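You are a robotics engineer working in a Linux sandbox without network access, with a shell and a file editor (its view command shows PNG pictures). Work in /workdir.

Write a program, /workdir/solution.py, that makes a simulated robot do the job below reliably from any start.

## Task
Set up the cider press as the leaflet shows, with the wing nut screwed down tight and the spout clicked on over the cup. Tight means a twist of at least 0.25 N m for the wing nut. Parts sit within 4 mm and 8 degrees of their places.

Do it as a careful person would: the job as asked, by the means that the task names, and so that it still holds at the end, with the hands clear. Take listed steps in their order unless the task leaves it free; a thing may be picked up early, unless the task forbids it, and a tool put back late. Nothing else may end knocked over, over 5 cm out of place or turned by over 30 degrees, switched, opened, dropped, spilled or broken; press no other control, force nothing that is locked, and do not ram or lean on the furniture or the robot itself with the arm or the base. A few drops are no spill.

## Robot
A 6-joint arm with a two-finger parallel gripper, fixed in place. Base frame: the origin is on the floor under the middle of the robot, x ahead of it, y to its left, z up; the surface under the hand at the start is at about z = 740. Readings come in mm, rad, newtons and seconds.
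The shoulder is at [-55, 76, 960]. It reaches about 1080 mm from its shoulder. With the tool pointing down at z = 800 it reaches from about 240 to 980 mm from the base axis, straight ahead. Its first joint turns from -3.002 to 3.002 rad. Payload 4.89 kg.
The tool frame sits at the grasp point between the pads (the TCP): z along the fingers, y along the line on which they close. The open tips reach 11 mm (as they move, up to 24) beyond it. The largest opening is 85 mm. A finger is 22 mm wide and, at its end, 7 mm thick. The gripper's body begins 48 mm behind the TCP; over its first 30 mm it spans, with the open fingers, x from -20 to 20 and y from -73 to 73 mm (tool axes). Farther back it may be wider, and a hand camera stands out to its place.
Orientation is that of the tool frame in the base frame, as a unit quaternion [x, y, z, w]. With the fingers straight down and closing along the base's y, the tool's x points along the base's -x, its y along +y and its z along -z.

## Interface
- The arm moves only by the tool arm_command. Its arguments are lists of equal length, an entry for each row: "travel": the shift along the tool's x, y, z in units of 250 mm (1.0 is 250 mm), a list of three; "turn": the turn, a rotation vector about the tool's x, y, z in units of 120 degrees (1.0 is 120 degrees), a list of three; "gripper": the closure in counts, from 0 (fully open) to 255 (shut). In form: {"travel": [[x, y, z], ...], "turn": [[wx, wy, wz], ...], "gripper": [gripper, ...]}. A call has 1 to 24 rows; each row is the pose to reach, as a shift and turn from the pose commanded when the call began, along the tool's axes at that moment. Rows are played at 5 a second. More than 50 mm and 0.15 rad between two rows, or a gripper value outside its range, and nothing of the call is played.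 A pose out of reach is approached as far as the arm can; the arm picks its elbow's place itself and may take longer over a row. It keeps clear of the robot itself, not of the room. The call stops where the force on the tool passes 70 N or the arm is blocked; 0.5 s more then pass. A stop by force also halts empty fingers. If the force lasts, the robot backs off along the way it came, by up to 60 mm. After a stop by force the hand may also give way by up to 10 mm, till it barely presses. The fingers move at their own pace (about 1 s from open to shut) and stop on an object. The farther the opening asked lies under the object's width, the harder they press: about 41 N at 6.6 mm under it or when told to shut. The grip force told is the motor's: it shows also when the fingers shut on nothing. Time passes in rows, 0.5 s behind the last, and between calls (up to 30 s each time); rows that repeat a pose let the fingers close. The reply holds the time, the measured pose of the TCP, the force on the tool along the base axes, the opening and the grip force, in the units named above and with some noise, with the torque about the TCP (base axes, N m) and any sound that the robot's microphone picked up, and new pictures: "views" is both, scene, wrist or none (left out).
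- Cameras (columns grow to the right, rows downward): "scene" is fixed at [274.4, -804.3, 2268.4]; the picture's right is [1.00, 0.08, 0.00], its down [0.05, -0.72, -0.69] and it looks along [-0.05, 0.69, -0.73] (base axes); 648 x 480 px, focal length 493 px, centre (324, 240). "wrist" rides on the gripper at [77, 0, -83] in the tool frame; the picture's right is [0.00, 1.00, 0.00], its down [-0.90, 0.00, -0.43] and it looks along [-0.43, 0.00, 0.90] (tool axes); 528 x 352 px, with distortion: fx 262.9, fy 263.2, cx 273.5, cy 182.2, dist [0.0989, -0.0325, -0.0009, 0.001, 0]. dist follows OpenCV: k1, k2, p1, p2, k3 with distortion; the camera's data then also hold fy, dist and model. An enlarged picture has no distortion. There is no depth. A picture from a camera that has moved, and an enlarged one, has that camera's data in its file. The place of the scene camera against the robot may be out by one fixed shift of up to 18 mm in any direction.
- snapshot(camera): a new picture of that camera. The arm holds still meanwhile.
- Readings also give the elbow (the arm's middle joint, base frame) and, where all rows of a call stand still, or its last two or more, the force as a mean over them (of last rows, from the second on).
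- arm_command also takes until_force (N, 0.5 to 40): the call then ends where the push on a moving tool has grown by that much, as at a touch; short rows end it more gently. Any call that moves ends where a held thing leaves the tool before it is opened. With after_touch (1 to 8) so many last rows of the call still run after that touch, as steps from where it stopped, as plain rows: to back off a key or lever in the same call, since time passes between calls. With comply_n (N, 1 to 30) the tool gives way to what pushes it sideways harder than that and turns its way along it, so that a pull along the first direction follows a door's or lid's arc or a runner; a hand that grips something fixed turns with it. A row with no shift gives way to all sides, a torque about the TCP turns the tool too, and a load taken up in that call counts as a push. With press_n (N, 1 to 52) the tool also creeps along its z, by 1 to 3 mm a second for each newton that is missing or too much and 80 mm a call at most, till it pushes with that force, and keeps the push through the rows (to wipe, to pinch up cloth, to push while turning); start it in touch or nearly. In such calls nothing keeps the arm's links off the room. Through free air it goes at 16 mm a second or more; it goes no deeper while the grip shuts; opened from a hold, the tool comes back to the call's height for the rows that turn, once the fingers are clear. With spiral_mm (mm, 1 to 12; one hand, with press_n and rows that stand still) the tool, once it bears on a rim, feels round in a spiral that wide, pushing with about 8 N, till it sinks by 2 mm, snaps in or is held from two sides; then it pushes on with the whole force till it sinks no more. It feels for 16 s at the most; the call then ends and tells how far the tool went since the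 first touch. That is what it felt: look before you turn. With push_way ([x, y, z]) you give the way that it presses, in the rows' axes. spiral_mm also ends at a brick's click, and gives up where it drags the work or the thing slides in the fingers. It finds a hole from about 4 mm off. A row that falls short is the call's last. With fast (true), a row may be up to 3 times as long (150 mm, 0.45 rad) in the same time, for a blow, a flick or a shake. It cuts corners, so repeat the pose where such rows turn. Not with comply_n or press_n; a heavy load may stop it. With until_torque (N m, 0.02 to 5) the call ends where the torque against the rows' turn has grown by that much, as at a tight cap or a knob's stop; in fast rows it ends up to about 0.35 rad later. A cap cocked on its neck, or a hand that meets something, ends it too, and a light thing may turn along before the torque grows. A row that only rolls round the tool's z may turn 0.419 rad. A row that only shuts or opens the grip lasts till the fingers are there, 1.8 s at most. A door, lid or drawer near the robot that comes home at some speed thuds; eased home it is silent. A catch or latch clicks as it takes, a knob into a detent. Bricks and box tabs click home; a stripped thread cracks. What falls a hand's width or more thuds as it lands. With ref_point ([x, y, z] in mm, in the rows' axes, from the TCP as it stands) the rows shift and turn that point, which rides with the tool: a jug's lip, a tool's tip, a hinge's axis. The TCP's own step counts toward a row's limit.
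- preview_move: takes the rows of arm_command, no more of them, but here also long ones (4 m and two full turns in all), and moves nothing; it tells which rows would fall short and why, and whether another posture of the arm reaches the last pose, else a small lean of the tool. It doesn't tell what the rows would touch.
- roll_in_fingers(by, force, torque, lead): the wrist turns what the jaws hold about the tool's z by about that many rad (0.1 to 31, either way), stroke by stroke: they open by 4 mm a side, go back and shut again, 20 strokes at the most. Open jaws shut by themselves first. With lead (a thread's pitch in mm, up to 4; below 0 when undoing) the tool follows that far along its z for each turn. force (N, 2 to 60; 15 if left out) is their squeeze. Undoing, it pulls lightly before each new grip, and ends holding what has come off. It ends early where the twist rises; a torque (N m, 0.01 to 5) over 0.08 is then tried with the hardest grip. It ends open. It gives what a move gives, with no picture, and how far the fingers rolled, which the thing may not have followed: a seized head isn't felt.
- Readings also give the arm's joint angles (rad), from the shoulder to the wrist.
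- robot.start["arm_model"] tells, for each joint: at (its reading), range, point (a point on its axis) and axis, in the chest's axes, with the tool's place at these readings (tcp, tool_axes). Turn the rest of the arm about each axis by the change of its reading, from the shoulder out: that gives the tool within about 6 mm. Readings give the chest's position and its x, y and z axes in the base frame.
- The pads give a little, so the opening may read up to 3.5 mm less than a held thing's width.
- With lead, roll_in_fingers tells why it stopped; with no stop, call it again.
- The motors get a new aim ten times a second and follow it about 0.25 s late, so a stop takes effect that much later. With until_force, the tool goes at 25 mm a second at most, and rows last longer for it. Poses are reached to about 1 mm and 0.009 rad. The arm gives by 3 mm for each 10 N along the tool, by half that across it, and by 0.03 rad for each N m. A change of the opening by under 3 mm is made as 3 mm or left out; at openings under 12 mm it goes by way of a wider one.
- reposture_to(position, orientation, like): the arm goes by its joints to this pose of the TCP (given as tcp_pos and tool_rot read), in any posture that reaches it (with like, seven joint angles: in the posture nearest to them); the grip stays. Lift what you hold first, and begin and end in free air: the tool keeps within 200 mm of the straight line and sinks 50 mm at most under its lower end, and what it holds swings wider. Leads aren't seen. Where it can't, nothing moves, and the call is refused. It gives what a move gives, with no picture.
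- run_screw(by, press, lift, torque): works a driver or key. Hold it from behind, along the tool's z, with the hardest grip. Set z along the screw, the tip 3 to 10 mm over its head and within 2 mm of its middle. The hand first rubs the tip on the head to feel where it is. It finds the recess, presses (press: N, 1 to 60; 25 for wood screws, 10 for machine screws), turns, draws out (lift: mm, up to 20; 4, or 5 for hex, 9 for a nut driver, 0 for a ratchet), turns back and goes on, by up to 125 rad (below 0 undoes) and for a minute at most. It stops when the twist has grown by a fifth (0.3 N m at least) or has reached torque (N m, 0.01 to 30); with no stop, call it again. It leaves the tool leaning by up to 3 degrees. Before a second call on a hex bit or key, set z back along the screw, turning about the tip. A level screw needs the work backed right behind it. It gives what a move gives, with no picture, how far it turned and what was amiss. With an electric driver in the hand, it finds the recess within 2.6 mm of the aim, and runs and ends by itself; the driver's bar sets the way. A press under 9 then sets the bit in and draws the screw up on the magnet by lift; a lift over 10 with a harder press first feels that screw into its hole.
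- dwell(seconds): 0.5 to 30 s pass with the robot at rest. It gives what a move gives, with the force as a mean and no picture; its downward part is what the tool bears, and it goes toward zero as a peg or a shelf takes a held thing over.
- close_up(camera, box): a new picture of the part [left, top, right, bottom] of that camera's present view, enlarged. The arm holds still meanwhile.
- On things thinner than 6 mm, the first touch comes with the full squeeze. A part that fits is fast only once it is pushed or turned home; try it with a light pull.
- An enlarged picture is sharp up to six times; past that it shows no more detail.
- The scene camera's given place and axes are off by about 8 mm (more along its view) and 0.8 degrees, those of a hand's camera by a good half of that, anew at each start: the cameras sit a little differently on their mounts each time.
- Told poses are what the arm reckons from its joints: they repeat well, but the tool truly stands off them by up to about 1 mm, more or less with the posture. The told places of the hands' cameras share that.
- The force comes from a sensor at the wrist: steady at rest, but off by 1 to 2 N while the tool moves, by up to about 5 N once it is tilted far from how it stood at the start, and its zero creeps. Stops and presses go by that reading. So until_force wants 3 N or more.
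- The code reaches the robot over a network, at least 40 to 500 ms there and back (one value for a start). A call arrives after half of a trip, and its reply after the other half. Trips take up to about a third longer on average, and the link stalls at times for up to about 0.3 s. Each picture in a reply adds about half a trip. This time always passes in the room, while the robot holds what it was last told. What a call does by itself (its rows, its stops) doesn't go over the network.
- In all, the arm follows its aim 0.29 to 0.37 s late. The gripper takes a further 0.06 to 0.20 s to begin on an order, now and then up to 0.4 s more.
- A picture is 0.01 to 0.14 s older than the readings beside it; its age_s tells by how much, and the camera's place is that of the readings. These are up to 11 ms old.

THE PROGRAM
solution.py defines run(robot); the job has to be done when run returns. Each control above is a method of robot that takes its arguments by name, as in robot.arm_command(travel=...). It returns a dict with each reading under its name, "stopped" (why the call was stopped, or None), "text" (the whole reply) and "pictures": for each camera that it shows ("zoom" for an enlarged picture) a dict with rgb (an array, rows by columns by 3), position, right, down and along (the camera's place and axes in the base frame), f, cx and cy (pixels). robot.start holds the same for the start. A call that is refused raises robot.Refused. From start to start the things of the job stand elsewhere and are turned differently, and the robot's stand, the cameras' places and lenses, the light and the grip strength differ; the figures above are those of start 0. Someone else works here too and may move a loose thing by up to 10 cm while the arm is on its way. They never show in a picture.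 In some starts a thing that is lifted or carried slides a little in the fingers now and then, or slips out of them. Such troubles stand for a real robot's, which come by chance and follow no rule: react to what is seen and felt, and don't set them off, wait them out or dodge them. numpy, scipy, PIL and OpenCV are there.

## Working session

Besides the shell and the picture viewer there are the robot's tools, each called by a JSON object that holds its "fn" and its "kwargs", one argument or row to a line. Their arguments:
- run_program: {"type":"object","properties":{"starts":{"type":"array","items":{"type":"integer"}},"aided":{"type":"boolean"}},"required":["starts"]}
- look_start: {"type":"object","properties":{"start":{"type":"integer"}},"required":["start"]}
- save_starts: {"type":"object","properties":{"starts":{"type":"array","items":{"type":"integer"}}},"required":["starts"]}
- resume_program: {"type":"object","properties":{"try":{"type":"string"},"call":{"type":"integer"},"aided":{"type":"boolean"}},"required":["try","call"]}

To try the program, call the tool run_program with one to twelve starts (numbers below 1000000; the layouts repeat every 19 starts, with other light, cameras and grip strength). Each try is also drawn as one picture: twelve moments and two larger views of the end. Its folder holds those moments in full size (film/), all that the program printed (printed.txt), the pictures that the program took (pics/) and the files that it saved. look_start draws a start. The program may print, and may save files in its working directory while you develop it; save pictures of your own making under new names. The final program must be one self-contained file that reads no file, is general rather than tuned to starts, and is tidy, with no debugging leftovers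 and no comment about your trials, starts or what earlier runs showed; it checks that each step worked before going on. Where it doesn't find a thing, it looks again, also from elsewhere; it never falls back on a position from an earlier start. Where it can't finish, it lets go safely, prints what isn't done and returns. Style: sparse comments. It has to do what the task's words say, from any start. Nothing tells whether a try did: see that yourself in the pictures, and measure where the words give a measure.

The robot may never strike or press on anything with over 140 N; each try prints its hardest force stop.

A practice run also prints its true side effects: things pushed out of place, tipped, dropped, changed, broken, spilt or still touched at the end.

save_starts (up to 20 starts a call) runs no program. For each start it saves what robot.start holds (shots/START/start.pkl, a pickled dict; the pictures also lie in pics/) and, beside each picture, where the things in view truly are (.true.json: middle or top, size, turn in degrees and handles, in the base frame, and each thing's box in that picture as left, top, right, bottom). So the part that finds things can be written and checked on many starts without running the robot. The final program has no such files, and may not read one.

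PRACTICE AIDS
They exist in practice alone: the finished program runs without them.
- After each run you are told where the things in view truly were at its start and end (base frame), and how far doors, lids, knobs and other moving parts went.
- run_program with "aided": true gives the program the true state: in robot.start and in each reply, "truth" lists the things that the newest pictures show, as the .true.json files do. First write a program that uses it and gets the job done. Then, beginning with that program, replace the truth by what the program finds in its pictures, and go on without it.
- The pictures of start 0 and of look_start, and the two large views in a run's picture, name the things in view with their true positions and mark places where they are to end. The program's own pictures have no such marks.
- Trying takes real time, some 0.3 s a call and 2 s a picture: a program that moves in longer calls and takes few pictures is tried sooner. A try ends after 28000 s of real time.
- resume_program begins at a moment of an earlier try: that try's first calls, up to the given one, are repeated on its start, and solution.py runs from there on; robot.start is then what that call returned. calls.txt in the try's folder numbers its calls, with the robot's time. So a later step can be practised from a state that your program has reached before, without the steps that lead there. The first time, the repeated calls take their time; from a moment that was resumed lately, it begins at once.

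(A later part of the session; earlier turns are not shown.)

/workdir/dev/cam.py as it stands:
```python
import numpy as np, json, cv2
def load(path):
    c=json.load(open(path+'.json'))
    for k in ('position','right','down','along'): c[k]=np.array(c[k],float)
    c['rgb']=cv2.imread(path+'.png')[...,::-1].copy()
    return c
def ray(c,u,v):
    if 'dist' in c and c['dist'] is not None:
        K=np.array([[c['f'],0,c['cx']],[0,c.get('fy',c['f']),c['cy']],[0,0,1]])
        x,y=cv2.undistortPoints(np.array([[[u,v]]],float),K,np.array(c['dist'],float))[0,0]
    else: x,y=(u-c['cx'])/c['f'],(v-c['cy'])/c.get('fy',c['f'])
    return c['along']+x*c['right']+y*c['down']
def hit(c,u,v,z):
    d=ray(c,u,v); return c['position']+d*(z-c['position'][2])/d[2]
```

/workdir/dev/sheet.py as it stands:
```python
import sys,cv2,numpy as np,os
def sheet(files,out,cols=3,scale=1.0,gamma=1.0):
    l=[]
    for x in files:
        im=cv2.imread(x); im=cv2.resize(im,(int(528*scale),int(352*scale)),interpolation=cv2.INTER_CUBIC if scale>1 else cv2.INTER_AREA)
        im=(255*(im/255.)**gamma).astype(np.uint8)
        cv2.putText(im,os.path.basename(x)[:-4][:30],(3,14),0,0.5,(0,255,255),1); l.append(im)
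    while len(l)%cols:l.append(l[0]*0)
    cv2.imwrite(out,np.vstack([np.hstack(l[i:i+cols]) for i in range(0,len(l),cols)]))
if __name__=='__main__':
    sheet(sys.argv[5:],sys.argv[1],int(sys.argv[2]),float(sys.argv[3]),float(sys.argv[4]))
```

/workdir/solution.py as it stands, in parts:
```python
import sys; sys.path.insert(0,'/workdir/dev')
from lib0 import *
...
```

View /workdir/pics/a.png

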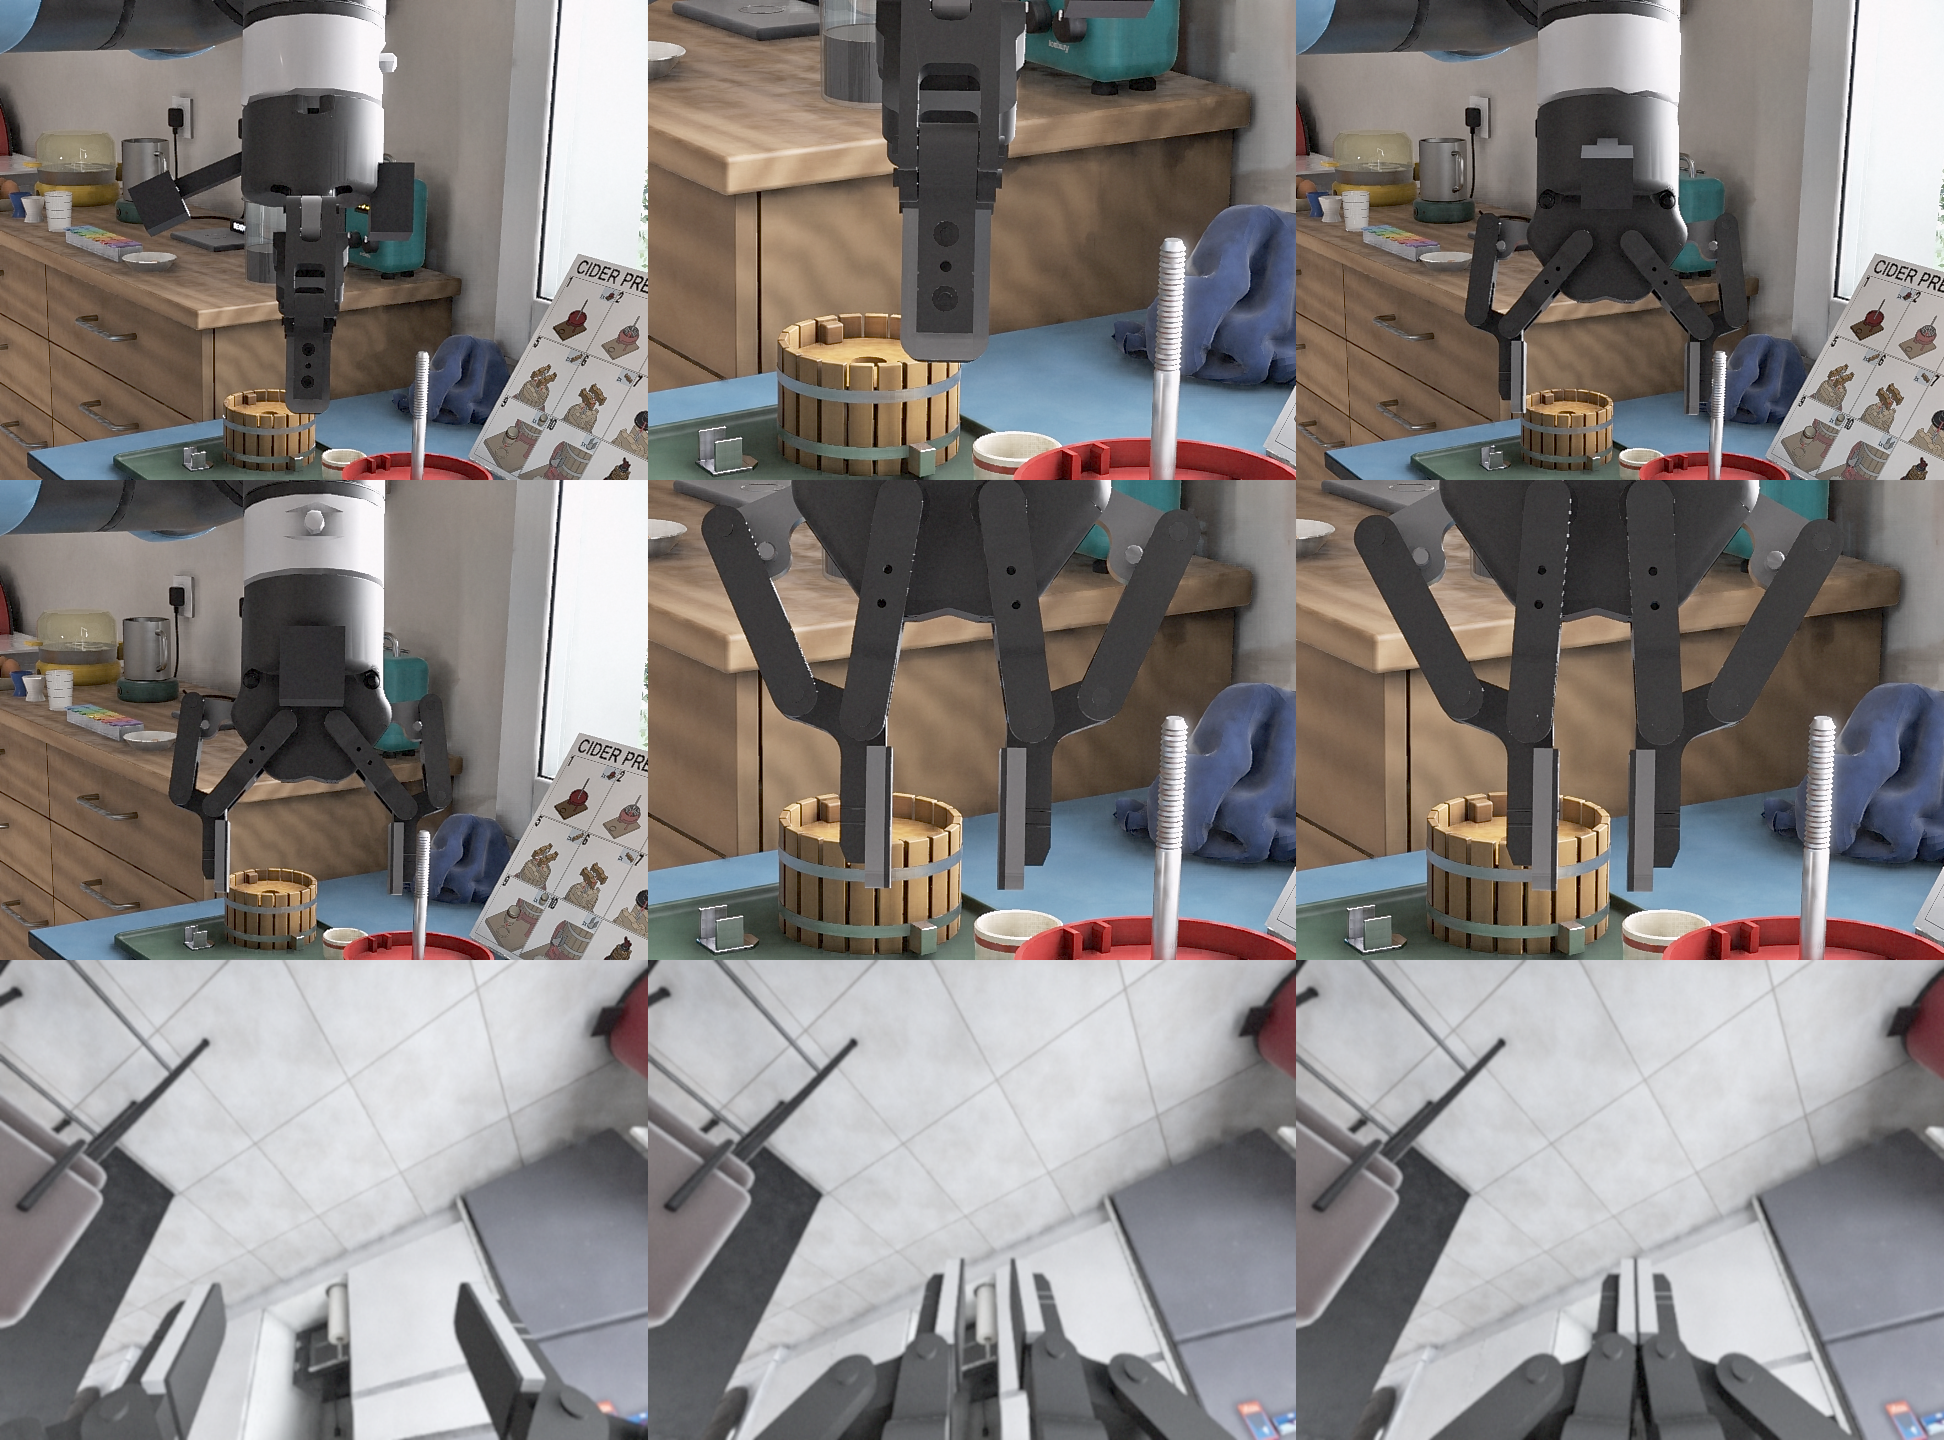

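```bash
cd /workdir; mkdir -p src; cat > src/a_geom.py <<'E'
"""Sets up the cider press: finds each part by fitting its outline in the hand camera's
pictures, plans a grip that is free at both ends, and seats the part by touch."""
import itertools

import cv2
import numpy as np
from scipy.spatial.transform import Rotation

X, Y, Z = np.eye(3)


# ---------------------------------------------------------------- poses

def turn(vector):
    return Rotation.from_rotvec(vector).as_matrix()


def about(axis, degrees):
    return turn(np.radians(degrees) * np.asarray(axis, float))


def rotvec(R):
    return Rotation.from_matrix(R).as_rotvec()


def pose(p=(0, 0, 0), R=np.eye(3)):
    T = np.eye(4)
    T[:3, :3], T[:3, 3] = R, p
    return T


def flat(x, y, z, heading=0.0):
    return pose((x, y, z), about(Z, heading))


def inv(T):
    return pose(-T[:3, :3].T @ T[:3, 3], T[:3, :3].T)


def put(T, points):
    return np.asarray(points, float) @ T[:3, :3].T + T[:3, 3]


def moved(T, shift):
    return pose(T[:3, 3] + shift, T[:3, :3])


def nudged(T, d):
    return pose(T[:3, 3] + d[:3], turn(d[3:]) @ T[:3, :3])


def heading(T):
    return np.degrees(np.arctan2(T[1, 0], T[0, 0]))


def lean(T):
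    return np.degrees(np.arccos(np.clip(T[2, 2], -1, 1)))


def wrap(angle, period=360.0):
    return (angle + period / 2) % period - period / 2


def norm(v):
    return np.linalg.norm(v, axis=-1)


def unit(v):
    return v / np.maximum(norm(v), 1e-12)[..., None]


# ---------------------------------------------------------------- shapes

def prism(outline, lo, hi, axes='xyz'):
    """An outline in the first two axes, drawn out from lo to hi along the third."""
    n = len(outline)
    v = np.array([(a, b, c) for c in (lo, hi) for a, b in outline], float)
    faces = [list(range(n))[::-1], list(range(n, 2 * n))]
    faces += [[i, (i + 1) % n, (i + 1) % n + n, i + n] for i in range(n)]
    return v[:, [axes.index(a) for a in 'xyz']], faces


def box(x0, x1, y0, y1, z0, z1):
    return prism([(x0, y0), (x1, y0), (x1, y1), (x0, y1)], z0, z1)


def lathe(profile, n=32, span=None):
    """A closed (radius, height) profile swept round z, fully or over a span of degrees."""
    m = len(profile)
    a = np.radians(np.linspace(*span, n + 1) if span else np.arange(n) * 360 / n)
    v = np.array([(r * np.cos(t), r * np.sin(t), z) for t in a for r, z in profile])
    faces = [[i * m + j, (i + 1) % len(a) * m + j, (i + 1) % len(a) * m + (j + 1) % m, i * m + (j + 1) % m]
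             for i in range(n) for j in range(m)]
    if span:
        faces += [list(range(m)), list(range(n * m, n * m + m))[::-1]]
    return v, faces


def placed(solid, T):
    return put(T, solid[0]), solid[1]


def both_ways(solid):
    return [solid, placed(solid, flat(0, 0, 0, 180))]


def mirrored(half):
    return list(half) + [(-a, b) for a, b in half[::-1]]


class Shape:
    """A union of closed solids, with what is needed to tell which edges a camera sees."""

    def __init__(self, *solids):
        verts, faces = [], []
        for v, fs in solids:
            volume = sum(np.linalg.det(v[[f[0], f[i], f[i + 1]]]) for f in fs for i in range(1, len(f) - 1))
            faces += [[i + len(verts) for i in (f if volume > 0 else f[::-1])] for f in fs]
            verts += list(v)
        self.v = v = np.array(verts)
        fan = np.array([(k, f[0], f[i], f[i + 1]) for k, f in enumerate(faces) for i in range(1, len(f) - 1)])
        self.owner, self.tris = fan[:, 0], fan[:, 1:]
        a, b, c = v[self.tris].transpose(1, 0, 2)
        area = np.cross(b - a, c - a)
        total = np.zeros((len(faces), 3))
        np.add.at(total, self.owner, area)
        self.normals = unit(total)
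        self.anchors = v[[f[0] for f in faces]]
        self.signs = np.sign(np.sum(area * self.normals[self.owner], 1))
        sides = {}
        for k, f in enumerate(faces):
            for i, j in zip(f, f[1:] + f[:1]):
                sides.setdefault((min(i, j), max(i, j)), []).append(k)
        self.edges, self.sides = np.array(list(sides)), np.array(list(sides.values()))
        self.sharp = np.sum(self.normals[self.sides[:, 0]] * self.normals[self.sides[:, 1]], 1) < 0.85
        self.middle = (v.min(0) + v.max(0)) / 2
        self.radius = norm(v - self.middle).max()
        self.clouds = {}

    def facing(self, eye):
        return np.sum(self.normals * (eye - self.anchors), 1) > 0

    def hides(self, eye, points, slack=0.5):
        use = self.facing(eye)[self.owner]
        a, b, c = (self.v[self.tris[use]] - eye).transpose(1, 0, 2)
        sign = self.signs[use]
        d = points - eye
        d = (d * (1 - slack / norm(d))[:, None]).astype(np.float32)
        hit = np.ones((len(d), len(a)), bool)
        for p, q in ((a, b), (b, c), (c, a)):
            hit &= d @ (np.cross(p, q) * sign[:, None]).T.astype(np.float32) < 0
        n = self.normals[self.owner[use]]
        hit &= d @ n.T.astype(np.float32) < np.sum(n * a, 1)
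        return hit @ sign > 0.5

    def outline(self, eye, spacing):
        """Points on the edges seen from eye, as (edge, share of its length)."""
        front = self.facing(eye)[self.sides]
        edge = np.flatnonzero((front[:, 0] != front[:, 1]) | (front[:, 0] & self.sharp))
        a, b = self.v[self.edges[edge]].transpose(1, 0, 2)
        length = norm(np.cross(b - a, unit(a - eye))) + 1e-9
        ends = np.cumsum(length)
        at = np.arange(spacing / 2, ends[-1], spacing)
        i = np.searchsorted(ends, at)
        edge, share = edge[i], 1 - (ends[i] - at) / length[i]
        seen = ~self.hides(eye, self.on(edge, share)[0])
        return edge[seen], share[seen]

    def on(self, edge, share):
        a, b = self.v[self.edges[edge]].transpose(1, 0, 2)
        return a + (b - a) * share[:, None], unit(b - a)

    def cloud(self, step=2.5):
        """Points all over the surface."""
        if step not in self.clouds:
            points = []
            for i, j in self.edges:
                n = int(norm(self.v[i] - self.v[j]) / step) + 2
                points.append(np.linspace(self.v[i], self.v[j], n))
            for k in np.flatnonzero(self.normals[:, 2] > 0.9):
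                corners = self.v[self.tris[self.owner == k]]
                lo, hi = corners.min((0, 1)), corners.max((0, 1))
                grid = np.mgrid[lo[0]:hi[0]:2 * step, lo[1]:hi[1]:2 * step].reshape(2, -1).T
                count = np.zeros(len(grid))
                for tri, sign in zip(corners[:, :, :2], self.signs[self.owner == k]):
                    e, d = np.roll(tri, -1, 0) - tri, grid[:, None] - tri
                    count += sign * np.all(sign * (e[:, 0] * d[..., 1] - e[:, 1] * d[..., 0]) > 0, 1)
                grid = grid[count > 0.5]
                points.append(np.c_[grid, np.full(len(grid), (lo[2] + hi[2]) / 2)])
            points = np.vstack(points)
            self.clouds[step] = points[np.unique(np.round(points / step * 1.5), axis=0, return_index=True)[1]]
        return self.clouds[step]

E
cat > src/c_view.py <<'E'

# ---------------------------------------------------------------- pictures

class View:
    """A picture without distortion; told is the camera's pose as the robot gives it."""

    def __init__(self, picture, mount=None):
        self.told = pose(picture['position'], np.column_stack([picture[k] for k in ('right', 'down', 'along')]))
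        self.told[:3, :3] = Rotation.from_matrix(self.told[:3, :3]).as_matrix()
        self.f = np.array([picture['f'], picture.get('fy', picture['f'])], float)
        self.c = np.array([picture['cx'], picture['cy']], float) - 0.5
        rgb = np.ascontiguousarray(picture['rgb'])
        if np.any(picture.get('dist', 0)):
            K = np.array([[self.f[0], 0, self.c[0]], [0, self.f[1], self.c[1]], [0, 0, 1]])
            rgb = cv2.undistort(rgb, K, np.array(picture['dist'], float))
        self.rgb = rgb
        self.size = np.array(rgb.shape[1::-1])
        self.tone = np.log(cv2.GaussianBlur(rgb.astype(np.float32), (0, 0), 0.8) + 25)
        self.correct(np.eye(4) if mount is None else mount)

    def correct(self, mount):
        self.T = self.told @ mount
        self.eye = self.T[:3, 3]

    def local(self, points):
        return (points - self.eye) @ self.T[:3, :3]

    def pixel(self, points):
        q = self.local(points)
        return q[..., :2] / np.maximum(q[..., 2:], 1.0) * self.f + self.c

    def ground(self, pixels, z):
        xy = (np.asarray(pixels, float) - self.c) / self.f
        d = np.concatenate([xy, np.ones_like(xy[..., :1])], -1) @ self.T[:3, :3].T
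        return self.eye + d * (z - self.eye[2]) / d[..., 2:]

    def inside(self, pixels, margin=3):
        return np.all((pixels > margin) & (pixels < self.size - 1 - margin), -1)

    def scale(self, point):
        """Pixels to the millimetre there."""
        return self.f[0] / max(self.local(point)[2], 30.0)

    def sample(self, image, pixels):
        return cv2.remap(image, pixels.astype(np.float32), None, cv2.INTER_LINEAR, borderMode=cv2.BORDER_REPLICATE)


class Trace:
    """The visible edge points of a posed shape in one view, and the picture's edges beside them."""

    def __init__(self, view, shape, T, blockers=(), count=350):
        self.view = view
        eye = put(inv(T), view.eye)
        spacing = max(2.5 / view.scale(put(T, shape.middle)), shape.radius * 12 / count)
        edge, share = shape.outline(eye, spacing)
        world = put(T, shape.on(edge, share)[0])
        seen = view.inside(view.pixel(world), 6) & (view.local(world)[:, 2] > 20)
        for other, U in blockers:
            seen &= ~other.hides(put(inv(U), view.eye), put(inv(U), world))
        self.edge, self.share = edge[seen], share[seen]
        self.points, self.ways = shape.on(self.edge, self.share)
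        self.shown = seen.mean() if len(seen) else 0.0

    def match(self, T, reach):
        """For each point: the offset in pixels to the likeliest edge within reach, and its strength."""
        view = self.view
        self.world = put(T, self.points)
        self.at = view.pixel(self.world)
        way = unit(view.pixel(put(T, self.points + 0.2 * self.ways)) - self.at)
        self.across = way[:, ::-1] * [1, -1]
        k = int(np.ceil(reach)) + 3
        steps = np.arange(-k, k + 1.0)
        line = self.at[:, None] + steps[:, None] * self.across[:, None]
        rows = [view.sample(view.tone, line + s * way[:, None]) for s in (-2, 0, 2)]
        band = sum(rows) / 3
        slope = norm(band[:, 2:] - band[:, :-2]) / 2
        slope -= 0.5 * norm(rows[2] - rows[0])[:, 1:-1] / 4
        mid, left, right = slope[:, 1:-1], slope[:, :-2], slope[:, 2:]
        offset = steps[2:-2] + 0.5 * (right - left) / np.maximum(2 * mid - left - right, 1e-6)
        peak = (mid >= left) & (mid > right) & (np.abs(offset) <= reach + 0.5)
        strength = np.where(peak, np.clip((mid - 0.008) / 0.06, 0, None) ** 0.5, 0)
        merit = np.minimum(strength, 1.6) * np.exp(-0.5 * (np.where(peak, offset, 0) / (0.6 * reach + 0.3)) ** 2)
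        best = merit.argmax(1)
        i = np.arange(len(best))
        self.strength = np.minimum(strength[i, best], 1) * view.inside(self.at)
        self.offset = np.where(self.strength > 0, offset[i, best], 0)

    def weights(self, width):
        return self.strength / (1 + (self.offset / width) ** 2) ** 2

    def slopes(self):
        """How the offset across each edge changes with a shift of its point, in base axes."""
        q = self.view.local(self.world)
        g = self.across * self.view.f / q[:, 2:]
        return np.c_[g, -np.sum(g * q[:, :2], 1) / q[:, 2]] @ self.view.T[:3, :3].T

E
cat > dev/measure.py <<'E'
import sys,os,json; sys.path.insert(0,'/workdir/dev')
import cam
for f in ('a_geom','c_view'): exec(open(f'/workdir/src/{f}.py').read())
np.set_printoptions(precision=2,suppress=True,linewidth=170)
def draw(view,items,gamma=0.7,k=2):
    im=(255*(view.rgb/255.)**gamma).astype(np.uint8)[...,::-1]
    im=cv2.resize(im,None,fx=k,fy=k,interpolation=cv2.INTER_CUBIC)
    for sh,T in items:
        t=Trace(view,sh,T,count=900)
        for p in view.pixel(put(T,t.points)): cv2.circle(im,tuple(np.round(((p+.5)*k-.5)*8).astype(int)),7,(0,255,0),-1,cv2.LINE_AA,3)
    return im
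def tile(l,out,cols=2):
    l=list(l)
    while len(l)%cols:l.append(l[0]*0)
    cv2.imwrite(out,np.vstack([np.hstack(l[i:i+cols]) for i in range(0,len(l),cols)]))
def solve(build,P,free,T,views,mount,reaches,dof=(0,1,5),fitmount=False,count=900,viewsig=None):
    P=dict(P); corr=[np.eye(4) for v in views]
    for reach in reaches:
        sh=build(P); alt=[build({**P,k:P[k]+0.01}) for k in free]
        n=len(dof)+len(free)+6*fitmount+(3*len(views) if viewsig else 0); A=np.eye(n)*1e-3; b=np.zeros(n); sc=[]
        for iv,v in enumerate(views):
            v.correct(mount); v.T=corr[iv]@v.T; v.eye=v.T[:3,3]
            t=Trace(v,sh,T,count=count); r=max(reach*v.scale(put(T,sh.middle)),1.5); t.match(T,r); g=t.slopes(); w=t.weights(max(r/2,0.8))
            J=[np.c_[g,np.cross(t.world-T[:3,3],g)][:,list(dof)]]
            for s in alt: J.append(np.sum((put(T,s.on(t.edge,t.share)[0])-t.world)*g,1)[:,None]/0.01)
            if fitmount:
                gl=g@v.T[:3,:3]; J.append(-np.c_[gl,np.cross(v.local(t.world),gl)])
            if viewsig:
                Jv=np.zeros((len(g),3*len(views))); Jv[:,3*iv:3*iv+3]=-g; J.append(Jv)
                o=n-3*len(views)+3*iv; lam=20/viewsig**2; A[o:o+3,o:o+3]+=np.eye(3)*lam; b[o:o+3]-=lam*corr[iv][:3,3]
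            J=np.hstack(J); A+=J.T@(J*w[:,None]); b+=J.T@(w*t.offset); sc.append(np.mean(t.weights(1.0)))
        for i in range(len(free)): A[len(dof)+i,len(dof)+i]+=3
        d=np.linalg.solve(A,b); dd=np.zeros(6); dd[list(dof)]=d[:len(dof)]; T=nudged(T,dd)
        for i,k in enumerate(free): P[k]+=d[len(dof)+i]
        if fitmount: m=d[len(dof)+len(free):][:6]; mount=mount@pose(m[:3],turn(m[3:]))
        if viewsig:
            for iv in range(len(views)): corr[iv][:3,3]+=d[n-3*len(views)+3*iv:][:3]
    print('score',np.array(sc)); print('T',T[:3,3],heading(T),lean(T)); print({k:round(float(P[k]),2) for k in free}); print('mount',mount[:3,3],np.degrees(rotvec(mount[:3,:3])))
    if viewsig: print(np.array([c[:3,3] for c in corr]).T)
    return P,T,mount
def V(n,run='004_start0'): return View(cam.load(f'/workdir/runs/{run}/pics/{n:03d}_zoom'))
E
cat > /tmp/m1.py <<'E'
exec(open('/workdir/dev/measure.py').read())
def stand(P):
    g=type('o',(),P)
    return Shape(box(-g.bx,g.bx,g.by0,g.by1,0,g.bz),
      lathe([(g.ri,g.fz),(g.ro,g.fz),(g.ro,g.rz),(g.ri,g.rz)],34,(-90+g.gap,270-g.gap)),
      lathe([(.01,g.uz),(g.ro-.1,g.uz),(g.ro-.1,g.fz),(.01,g.fz)],36),
      lathe([(.01,g.fz),(g.pr,g.fz),(g.pr,g.pc),(g.pt,g.pz),(.01,g.pz)],24),
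      placed(lathe([(g.qi,g.bz),(g.qo,g.bz),(g.qo,g.qz),(g.qi,g.qz)]),flat(0,g.qy,0)),
      prism(mirrored([(g.so,g.sb),(g.so,g.st),(g.si,g.st),(g.si,g.sf)]),g.sy,-78,'xzy'),
      *[s for k in (1,-1) for s in both_ways(prism([(k*g.lo,g.fz),(k*g.lo,g.lz),(k*g.lt,g.lz),(k*g.li,g.lc),(k*g.li,g.fz)],g.lr,77,'yzx'))])
P=dict(bx=90,by0=-158,by1=90,bz=12,ri=78,ro=83,rz=76,fz=60,uz=54,gap=11,pr=7,pc=218,pt=4.5,pz=223.5,qi=22,qo=27,qz=15,qy=-122,so=18,si=15,sb=54,st=70,sf=58,sy=-95,lo=12,lt=9,li=7,lz=76,lc=72,lr=64)
T=flat(614+24,317+24,740,-45)
vs=[V(n) for n in (12,13,19,20,25,26,31,32,43,45,56,57,62,63)]
m=np.eye(4)
if __name__=='__main__':
    _,T,m=solve(stand,P,[],T,vs[:9],m,[8,8,6,6,4,4],fitmount=True)
    P,T,m=solve(stand,P,['ri','ro','rz','qi','qo','qy','bz','bx','by0'],T,vs[:9],m,[4,4,3,3,2,2,2,1.5],fitmount=True)
    for v in vs: v.correct(m)
    tile([draw(vs[i],[(stand(P),T)]) for i in (0,3,11,12)],'/workdir/pics/a.png')
E
python3 /tmp/m1.py
```

```text
score [0.25 0.14 0.29 0.15 0.26 0.19 0.27 0.22 0.28]
T [639.36 339.16 740.  ] -49.416257712989626 1.2074182697257333e-06
{}
mount [ 8.21  2.75 -1.6 ] [ 0.86 -2.45  3.5 ]
score [0.53 0.39 0.57 0.47 0.62 0.55 0.45 0.35 0.48]
T [637.18 339.81 740.  ] -46.825080137401244 0.0
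{'ri': 77.89, 'ro': 82.16, 'rz': 81.33, 'qi': 23.62, 'qo': 26.57, 'qy': -122.7, 'bz': 8.16, 'bx': 90.39, 'by0': -159.03}
mount [-0.12  0.83 -3.72] [ 0.7  -0.95  1.23]
```

View /workdir/pics/a.png

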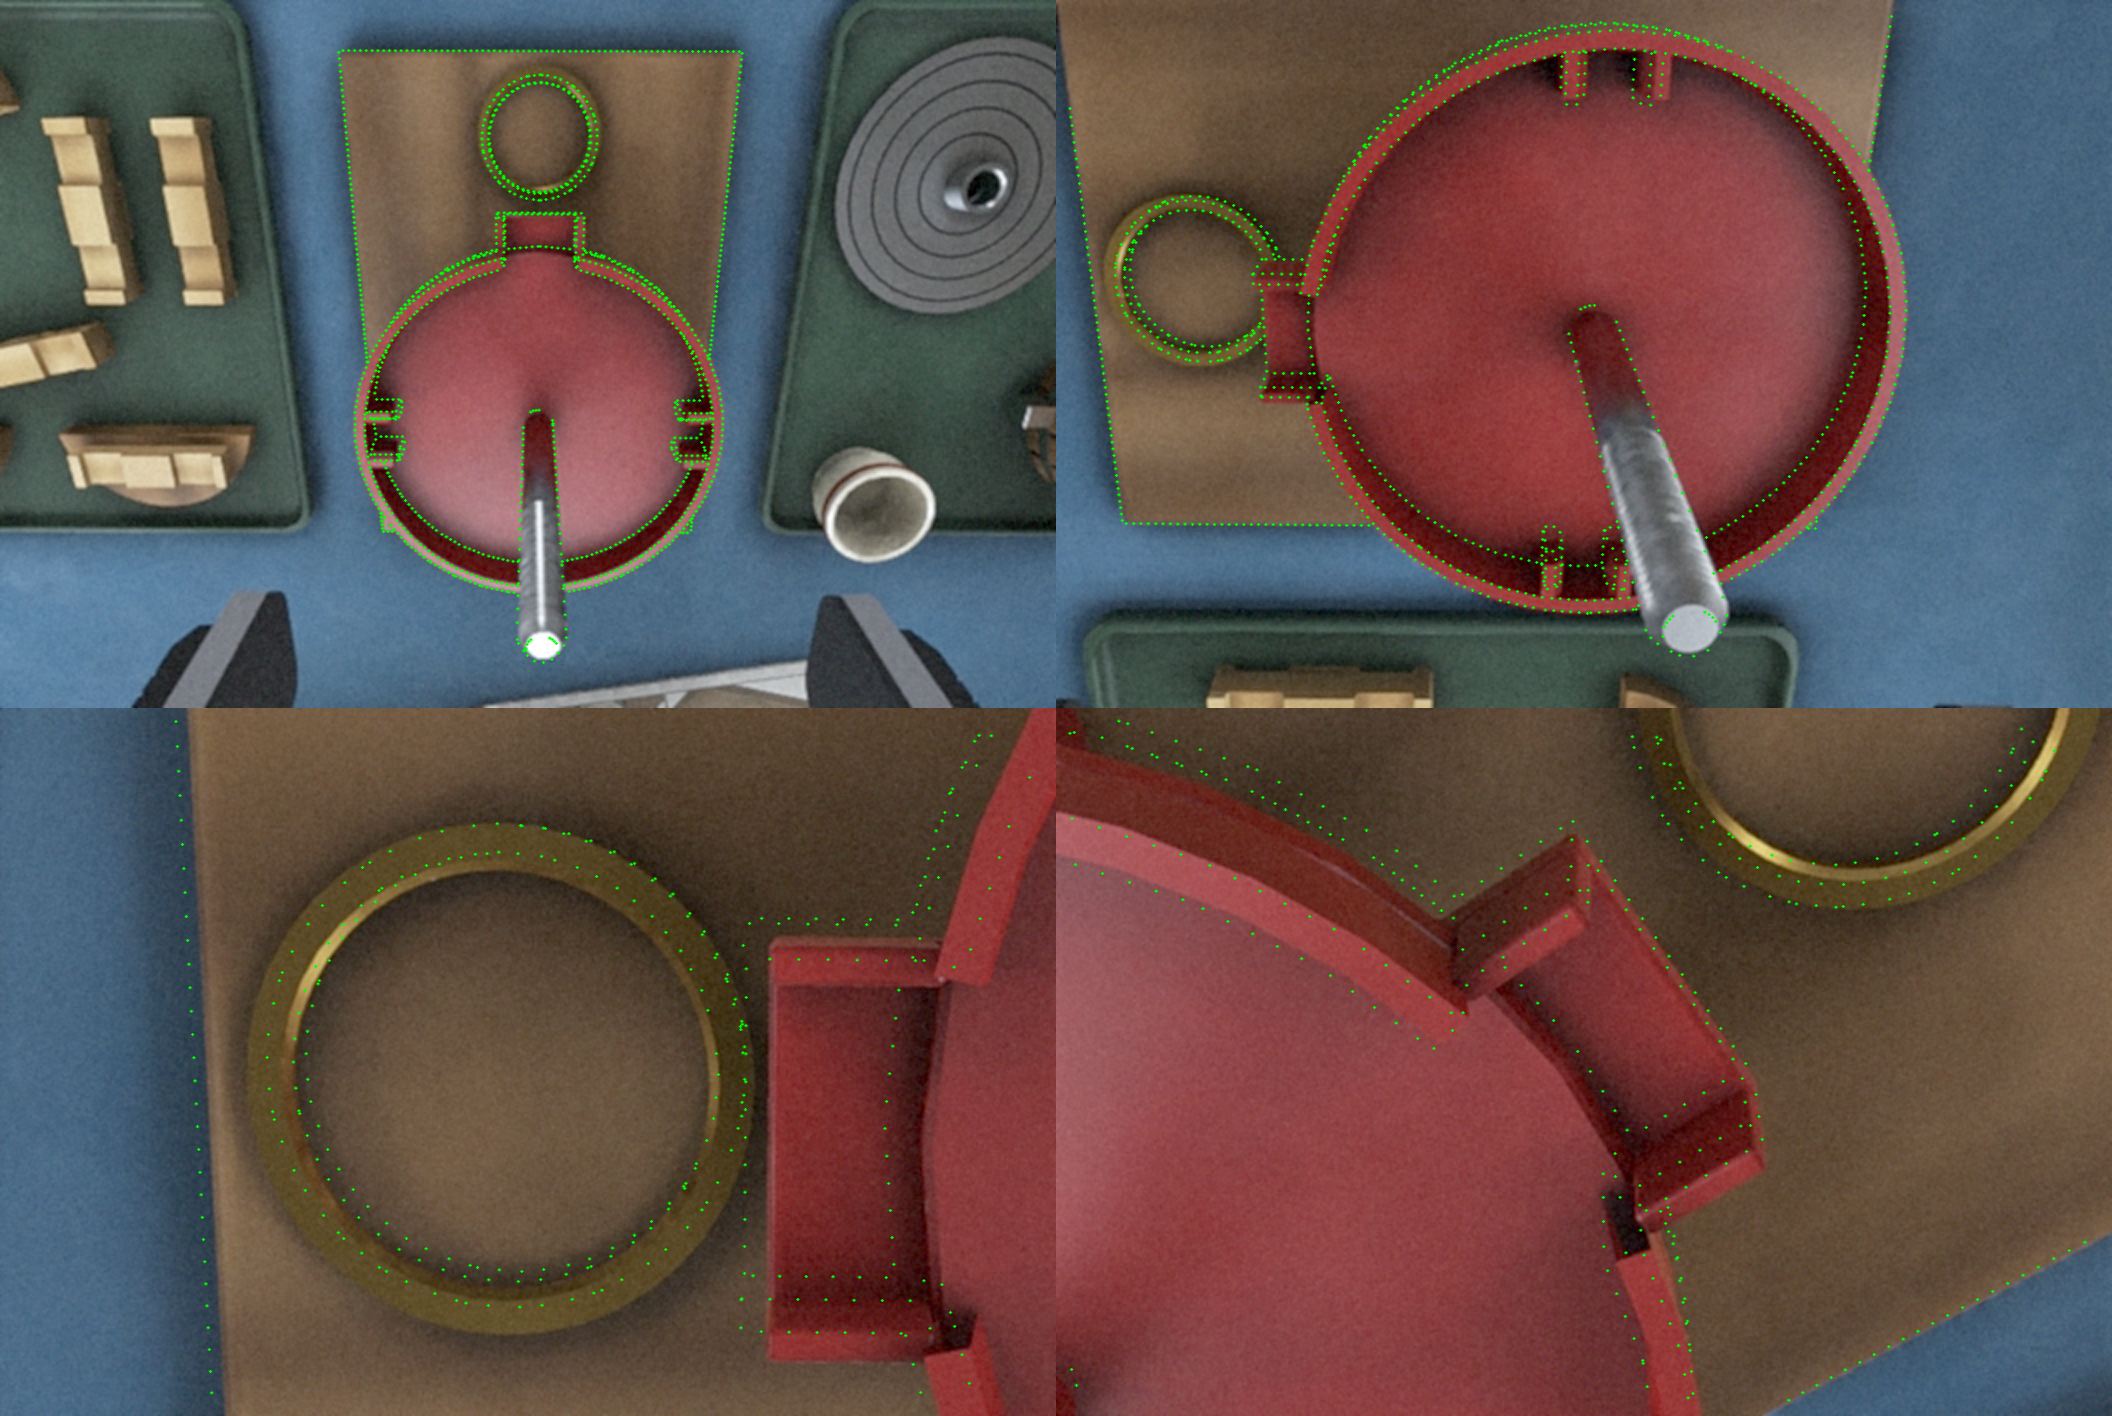

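```bash
cd /workdir; cat > src/e_arm.py <<'E'

# ---------------------------------------------------------------- arm

def upright(bearing, tilt=0.0, toward=None):
    """The tool pointing down with its camera looking along bearing, the tips leaning out by tilt."""
    way = bearing if toward is None else toward
    return about(about(Z, way) @ -Y, tilt) @ about(Z, bearing) @ np.diag([-1.0, 1, -1])


def counts(width):
    return int(np.clip(round((85.3 - width) / 0.337), 0, 255))


class Arm:
    def __init__(self, robot):
        self.robot = robot
        start = robot.start
        model = start['arm_model']
        p = np.array(model['point']) + start['chest position']
        tcp = np.array(model['tcp']) + start['chest position']
        side, along = np.array(model['axis'][1]), np.array(model['tool_axes'][2])
        self.base = p[0]
        self.hand = (tcp - p[5]) @ along
        self.offset = (p[5] - p[0]) @ side
        self.link = abs((tcp - p[4]) @ np.array(model['axis'][5]))
        self.stretch = norm(np.cross(p[3] - p[1], side)) + norm(np.cross(p[4] - p[3], side))
        self.roll_limit = model['range'][6][1] - 0.06
        self.read(start)
        self.grip = counts(self.width)
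        self.carries = False
        told = View(start['pictures']['wrist'])
        self.lens = inv(self.T) @ told.told
        self.focal, self.centre, self.frame = told.f, told.c + 0.5, told.size
        self.mount = np.eye(4)

    def read(self, reply):
        self.T = pose(reply['tcp_pos'], Rotation.from_quat(reply['tool_rot']).as_matrix())
        self.force, self.moment = np.array(reply['force']), np.array(reply['moment'])
        self.width, self.squeeze = reply['gripper_width'], reply['grip_force']
        self.stopped, self.text = reply['stopped'], reply['text']
        return reply

    def wrist(self, p, z):
        w = p - self.hand * z - self.base
        q = np.arctan2(w[1], w[0]) - np.arcsin(min(1.0, self.offset / norm(w[:2])))
        side = np.array([-np.sin(q), np.cos(q), 0])
        return w, side, unit(np.cross(z, side))

    def roll(self, T):
        _, side, out = self.wrist(T[:3, 3], T[:3, 2])
        return np.arctan2(T[:3, 1] @ out, T[:3, 1] @ side)

    def spare(self, T):
        """How much reach is left at this pose; below zero where the arm can't take it."""
        if abs(self.roll(T)) > self.roll_limit:
            return -100.0
        w, side, out = self.wrist(T[:3, 3], T[:3, 2])
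        span = norm(np.cross(w - self.link * out, side))
        return min(self.stretch - 8 - span, span - 230)

    def rolled(self, p, z, roll):
        _, side, out = self.wrist(p, z)
        y = unit(np.cross(np.cross(z, side * np.cos(roll) + out * np.sin(roll)), z))
        across = np.cross(out, z)
        y = across * np.sign(across @ side) * np.cos(roll) + out * np.sin(roll)
        return pose(p, np.column_stack([np.cross(y, z), y, z]))

    def between(self, A, B, step=45.0):
        """Poses from A to B that keep the wrist within its range."""
        a, b = self.roll(A), self.roll(B)
        direct = rotvec(B[:3, :3] @ A[:3, :3].T)
        swing = norm(direct) + abs(b - a) + norm(B[:3, 3] - A[:3, 3]) / step
        fine = np.linspace(0, 1, int(swing * 12) + 2)
        points = A[:3, 3] + fine[:, None] * (B[:3, 3] - A[:3, 3])
        if norm(direct) < 0.3 and abs(b - a) < np.pi:
            poses = [pose(p, turn(direct * s) @ A[:3, :3]) for p, s in zip(points, fine)]
        else:
            poses = [self.rolled(p, unit(A[:3, 2] * (1 - s) + B[:3, 2] * s), a + (b - a) * s)
                     for p, s in zip(points, fine)]
        rows, last = [], A
        for T, ahead in zip(poses[1:], poses[2:]):
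            if norm(ahead[:3, 3] - last[:3, 3]) > step or norm(rotvec(last[:3, :3].T @ ahead[:3, :3])) > 0.135:
                rows.append(T)
                last = T
        return rows + [B]

    def play(self, poses, **options):
        while poses:
            steps = [inv(self.T) @ T for T in poses[:24]]
            poses = poses[24:]
            self.read(self.robot.arm_command(
                travel=[(D[:3, 3] / 250).tolist() for D in steps],
                turn=[(rotvec(D[:3, :3]) / np.radians(120)).tolist() for D in steps],
                gripper=[self.grip] * len(steps), **options))
            if self.stopped:
                break

    def go(self, *targets, step=45.0, rest=1, **options):
        rows, last = [], self.T
        for T in targets:
            rows += self.between(last, T, step)
            last = T
        self.play(rows + [last] * rest, **options)

    def jaws(self, width):
        self.grip = counts(width)
        self.play([self.T])

    def look(self, points=None, margin=0.0):
        """An enlarged picture from the hand's camera that takes in these points."""
        lo, hi = np.zeros(2), self.frame.astype(float)
        if points is not None:
            q = put(inv(self.T @ self.lens @ self.mount), points)
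            q[:, 2] = np.maximum(q[:, 2], 30)
            at = q[:, :2] / q[:, 2:] * self.focal + self.centre
            pad = margin * self.focal[0] / np.median(q[:, 2])
            a, b = np.clip(at.min(0) - pad, lo, hi), np.clip(at.max(0) + pad, lo, hi)
            half = self.frame / 2 * np.clip(((b - a) / self.frame).max(), 1 / 6, 1)
            middle = np.clip((a + b) / 2, half, hi - half)
            lo, hi = middle - half, middle + half
        reply = self.robot.close_up(camera='wrist', box=[float(v) for v in (*lo, *hi)])
        return View(reply['pictures']['zoom'], self.mount)

    def aimed(self, point, R, distance, below=0.0):
        """The tool's pose that has the point this far from the camera, and so many degrees under its axis."""
        ray = self.lens[:3, :3] @ about(X, -below) @ Z
        return pose(point - R @ (self.lens[:3, 3] + distance * ray), R)

E
cat > solution.py <<'E'
for f in ('a_geom','c_view','e_arm'): exec(open(f'/workdir/src/{f}.py').read())
np.set_printoptions(precision=3,suppress=True,linewidth=170)
def run(robot):
    a=Arm(robot); print(a.hand,a.offset,a.link,a.stretch,a.lens)
    S=flat(638,341,740,-45)
    def to(T,safe=1040):
        up=lambda T:moved(T,Z*max(0,safe-T[2,3]))
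        a.go(up(a.T),up(T),T,rest=0)
        e=lambda: np.r_[a.T[:3,3]-T[:3,3],rotvec(a.T[:3,:3]@T[:3,:3].T)]
        print('err',e(),a.roll(T),a.spare(T),a.stopped)
        a.play([a.T]*2); print('   ',e()); a.go(T); print('   ',e())
    corners=put(S,[[x,y,z] for x in(-90,90) for y in(-158,90) for z in (0,80)]+[[0,0,224]])
    for b,t,d in ((45,0,340),(-45,0,340),(135,0,340),(-130,0,340),(45,-22,370),(45,30,330),(-45,30,330),(135,30,330),(-130,-20,360)):
        T=a.aimed(put(S,[0,-15,90]),upright(b,t),d,-8)
        if a.spare(T)<0: print('skip',b,t); continue
        to(T); a.look(corners,5)
    for b,t in ((45,30),(10,35),(80,35),(45,-15),(-30,10)):
        T=a.aimed(put(S,[0,-88,65]),upright(b,t),200,-5)
        to(T); a.look(put(S,[[0,-88,65]]),25)
        if t==35: a.look(put(S,[[0,-122,12]]),30)
    for b,t in ((135,10),(135,35),(70,20)):
        T=a.aimed(put(S,[70,0,70]),upright(b,t),230,-15)
        to(T); a.look(put(S,[[70,0,70]]),25); a.look(put(S,[[-70,0,70]]),25)
    T=a.aimed(put(S,[0,0,200]),upright(45,50),200,-5); to(T); a.look(put(S,[[0,0,200]]),35)
E
```

```text
(no output)
```

{"fn": "run_program", "kwargs": {
  "starts": [0]
}}

```text
start 0: the program crashed; ended at 157 s after 77 calls; force stops 0; side effects: none; picture: runs/006_start0/film.png
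truly, at the start (base frame, mm): cider press stand middle [614.0, 317.0, 852.0], turned -45.0 degrees; drain plate middle [421.0, 414.0, 756.0], turned -45.0 degrees; apple pulp basket middle [412.0, 582.0, 783.0], turned -45.0 degrees; half board middle [818.0, 228.0, 760.0], turned -45.0 degrees; half board middle [914.0, 132.0, 760.0], turned -45.0 degrees; press block middle [690.0, 163.0, 757.0], turned 45.0 degrees; press block middle [724.0, 129.0, 757.0], turned 45.0 degrees; press block middle [746.0, 50.0, 757.0], turned -24.0 degrees; press block middle [815.0, 141.0, 757.0], turned 147.0 degrees; pressure plate middle [872.0, 45.0, 756.0], turned -45.0 degrees; cider cup middle [552.0, 511.0, 766.0], turned 120.0 degrees; wing nut middle [822.0, -89.0, 754.0], turned -3.0 degrees; juice spout middle [270.0, 487.0, 758.0], turned 22.0 degrees; painted tray middle [412.0, 504.0, 747.0], turned -45.0 degrees; coffee jug middle [337.0, 973.0, 975.0], turned 45.0 degrees
truly, at the end (base frame, mm): cider press stand middle [614.0, 317.0, 852.0], turned -45.0 degrees; drain plate middle [421.0, 414.0, 756.0], turned -45.0 degrees; apple pulp basket middle [412.0, 582.0, 783.0], turned -45.0 degrees; half board middle [818.0, 228.0, 760.0], turned -45.0 degrees; half board middle [914.0, 132.0, 760.0], turned -45.0 degrees; press block middle [690.0, 163.0, 757.0], turned 45.0 degrees; press block middle [724.0, 129.0, 757.0], turned 45.0 degrees; press block middle [746.0, 50.0, 757.0], turned -24.0 degrees; press block middle [815.0, 141.0, 757.0], turned 147.0 degrees; pressure plate middle [872.0, 45.0, 756.0], turned -45.0 degrees; cider cup middle [552.0, 511.0, 766.0], turned 120.0 degrees; wing nut middle [822.0, -89.0, 754.0], turned -3.0 degrees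; painted tray middle [801.0, 115.0, 747.0], turned -45.0 degrees; cider press leaflet middle [864.0, 571.0, 873.0], turned -34.0 degrees; painted tray middle [412.0, 504.0, 747.0], turned -45.0 degrees
.4627747040263785 285.7053275988719 None
    [-0.357 -0.386  0.197  0.003 -0.     0.002]
    [-0.357 -0.386  0.197  0.003 -0.     0.002]
err [ 0.626  0.394 -0.693  0.005 -0.004 -0.003] -0.6752755589510562 104.93554928180379 None
    [ 0.526  0.394 -0.593  0.004 -0.003 -0.003]
    [ 0.526  0.394 -0.593  0.004 -0.003 -0.003]
err [-0.738 -0.426  0.697 -0.006  0.002  0.002] 0.11148045385313513 83.2459566603386 None
    [-0.738 -0.426  0.797 -0.006  0.002  0.002]
    [ 0.362 -0.026 -0.503 -0.006  0.002  0.002]
err [-0.26  -0.597 -0.403  0.005  0.003  0.   ] -1.4888939868964846 163.61324487621704 None
    [-0.36  -0.597 -0.203  0.005  0.    -0.002]
    [ 0.34   0.403 -0.303  0.005  0.003 -0.001]
err [-0.209  0.359  0.327 -0.005 -0.008  0.002] -0.4362398280000767 204.67626915991377 None
    [-0.309  0.259  0.127 -0.005 -0.008  0.002]
    [ 0.091 -0.141  0.127  0.003  0.004  0.003]
err [-0.437  0.418  0.089 -0.005 -0.001 -0.005] 0.8535788246916216 248.62179734669013 None
    [-0.337  0.218  0.089 -0.005 -0.    -0.005]
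    [-0.337  0.118  0.189  0.006  0.001 -0.004]
err [ 0.069  0.164  0.39   0.     0.003 -0.004] -2.156597602246232 169.22672125388522 None
    [-0.031  0.164  0.29   0.001  0.001 -0.006]
    [-0.031  0.164  0.29   0.002  0.     0.003]
err [-0.309  0.342 -0.631 -0.003  0.001  0.005] -2.37879651984743 94.1990529393828 None
    [-0.409  0.342 -0.631 -0.003  0.001  0.005]
    [-0.009 -0.758  0.569 -0.002 -0.    -0.006]
err [ 0.555  0.249 -0.774  0.001 -0.002  0.005] -1.1077277890313582 254.6140312029687 None
    [ 0.555  0.249 -0.474 -0.002 -0.001  0.005]
    [-0.545  0.149 -0.474  0.    -0.001 -0.005]
Traceback (most recent call last):
  File "solution.py", line 24, in run
    T=a.aimed(put(S,[0,0,200]),upright(45,50),200,-5); to(T); a.look(put(S,[[0,0,200]]),35)
                                                       ~~^^^
  File "solution.py", line 8, in to
    a.go(up(a.T),up(T),T,rest=0)
    ~~~~^^^^^^^^^^^^^^^^^^^^^^^^
  File "<string>", line 103, in go
  File "<string>", line 91, in play
Refused: row 7 steps farther than a row can; nothing moved
```

```bash
cd /workdir; python3 - <<'E'
s=open('src/e_arm.py').read()
s=s.replace("""        _, side, out = self.wrist(T[:3, 3], T[:3, 2])
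        return np.arctan2(T[:3, 1] @ out, T[:3, 1] @ side)
""","""        out = self.wrist(T[:3, 3], T[:3, 2])[2]
        return np.arctan2(T[:3, 1] @ out, T[:3, 1] @ np.cross(out, T[:3, 2]))
""")
s=s.replace("""        _, side, out = self.wrist(p, z)
        y = unit(np.cross(np.cross(z, side * np.cos(roll) + out * np.sin(roll)), z))
        across = np.cross(out, z)
        y = across * np.sign(across @ side) * np.cos(roll) + out * np.sin(roll)
""","""        out = self.wrist(p, z)[2]
        y = np.cross(out, z) * np.cos(roll) + out * np.sin(roll)
""")
open('src/e_arm.py','w').write(s)
E
head -12 runs/006_start0/printed.txt; F=($(ls runs/006_start0/pics/*zoom.png)); echo ${F[@]##*/}; python3 dev/sheet.py pics/a.png 4 0.95 0.7 ${F[@]}
```

```text
242.06182999999982 133.97833999999997 100.03661000000007 816.9895205466826 [[ -0.001  -0.903  -0.43   78.2  ]
 [  1.     -0.     -0.001   0.234]
 [  0.     -0.43    0.903 -82.901]
 [  0.      0.      0.      1.   ]]
err [-0.133 -0.669 -0.71  -0.001  0.002 -0.001] -0.48087908161918214 180.98110017870124 None
    [-0.333 -0.469 -0.51  -0.003  0.001 -0.004]
    [ 0.667  0.531 -0.81   0.006  0.     0.005]
err [-0.769 -0.054  0.39  -0.006  0.     0.001] 1.1408463433917442 166.25878752703943 None
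    [-0.769 -0.054  0.39  -0.006  0.     0.001]
    [ 0.231  0.246  0.49   0.003  0.003 -0.008]
err [-0.017 -0.033  0.09   0.004 -0.002  0.004] -2.067155917776952 155.74980084977142 None
    [-0.017  0.067  0.09   0.004 -0.002  0.001]
005_zoom.png 010_zoom.png 017_zoom.png 024_zoom.png 030_zoom.png 035_zoom.png 041_zoom.png 049_zoom.png 055_zoom.png 061_zoom.png 062_zoom.png 067_zoom.png 068_zoom.png 073_zoom.png 078_zoom.png 084_zoom.png 085_zoom.png 090_zoom.png 091_zoom.png 096_zoom.png 097_zoom.png
```

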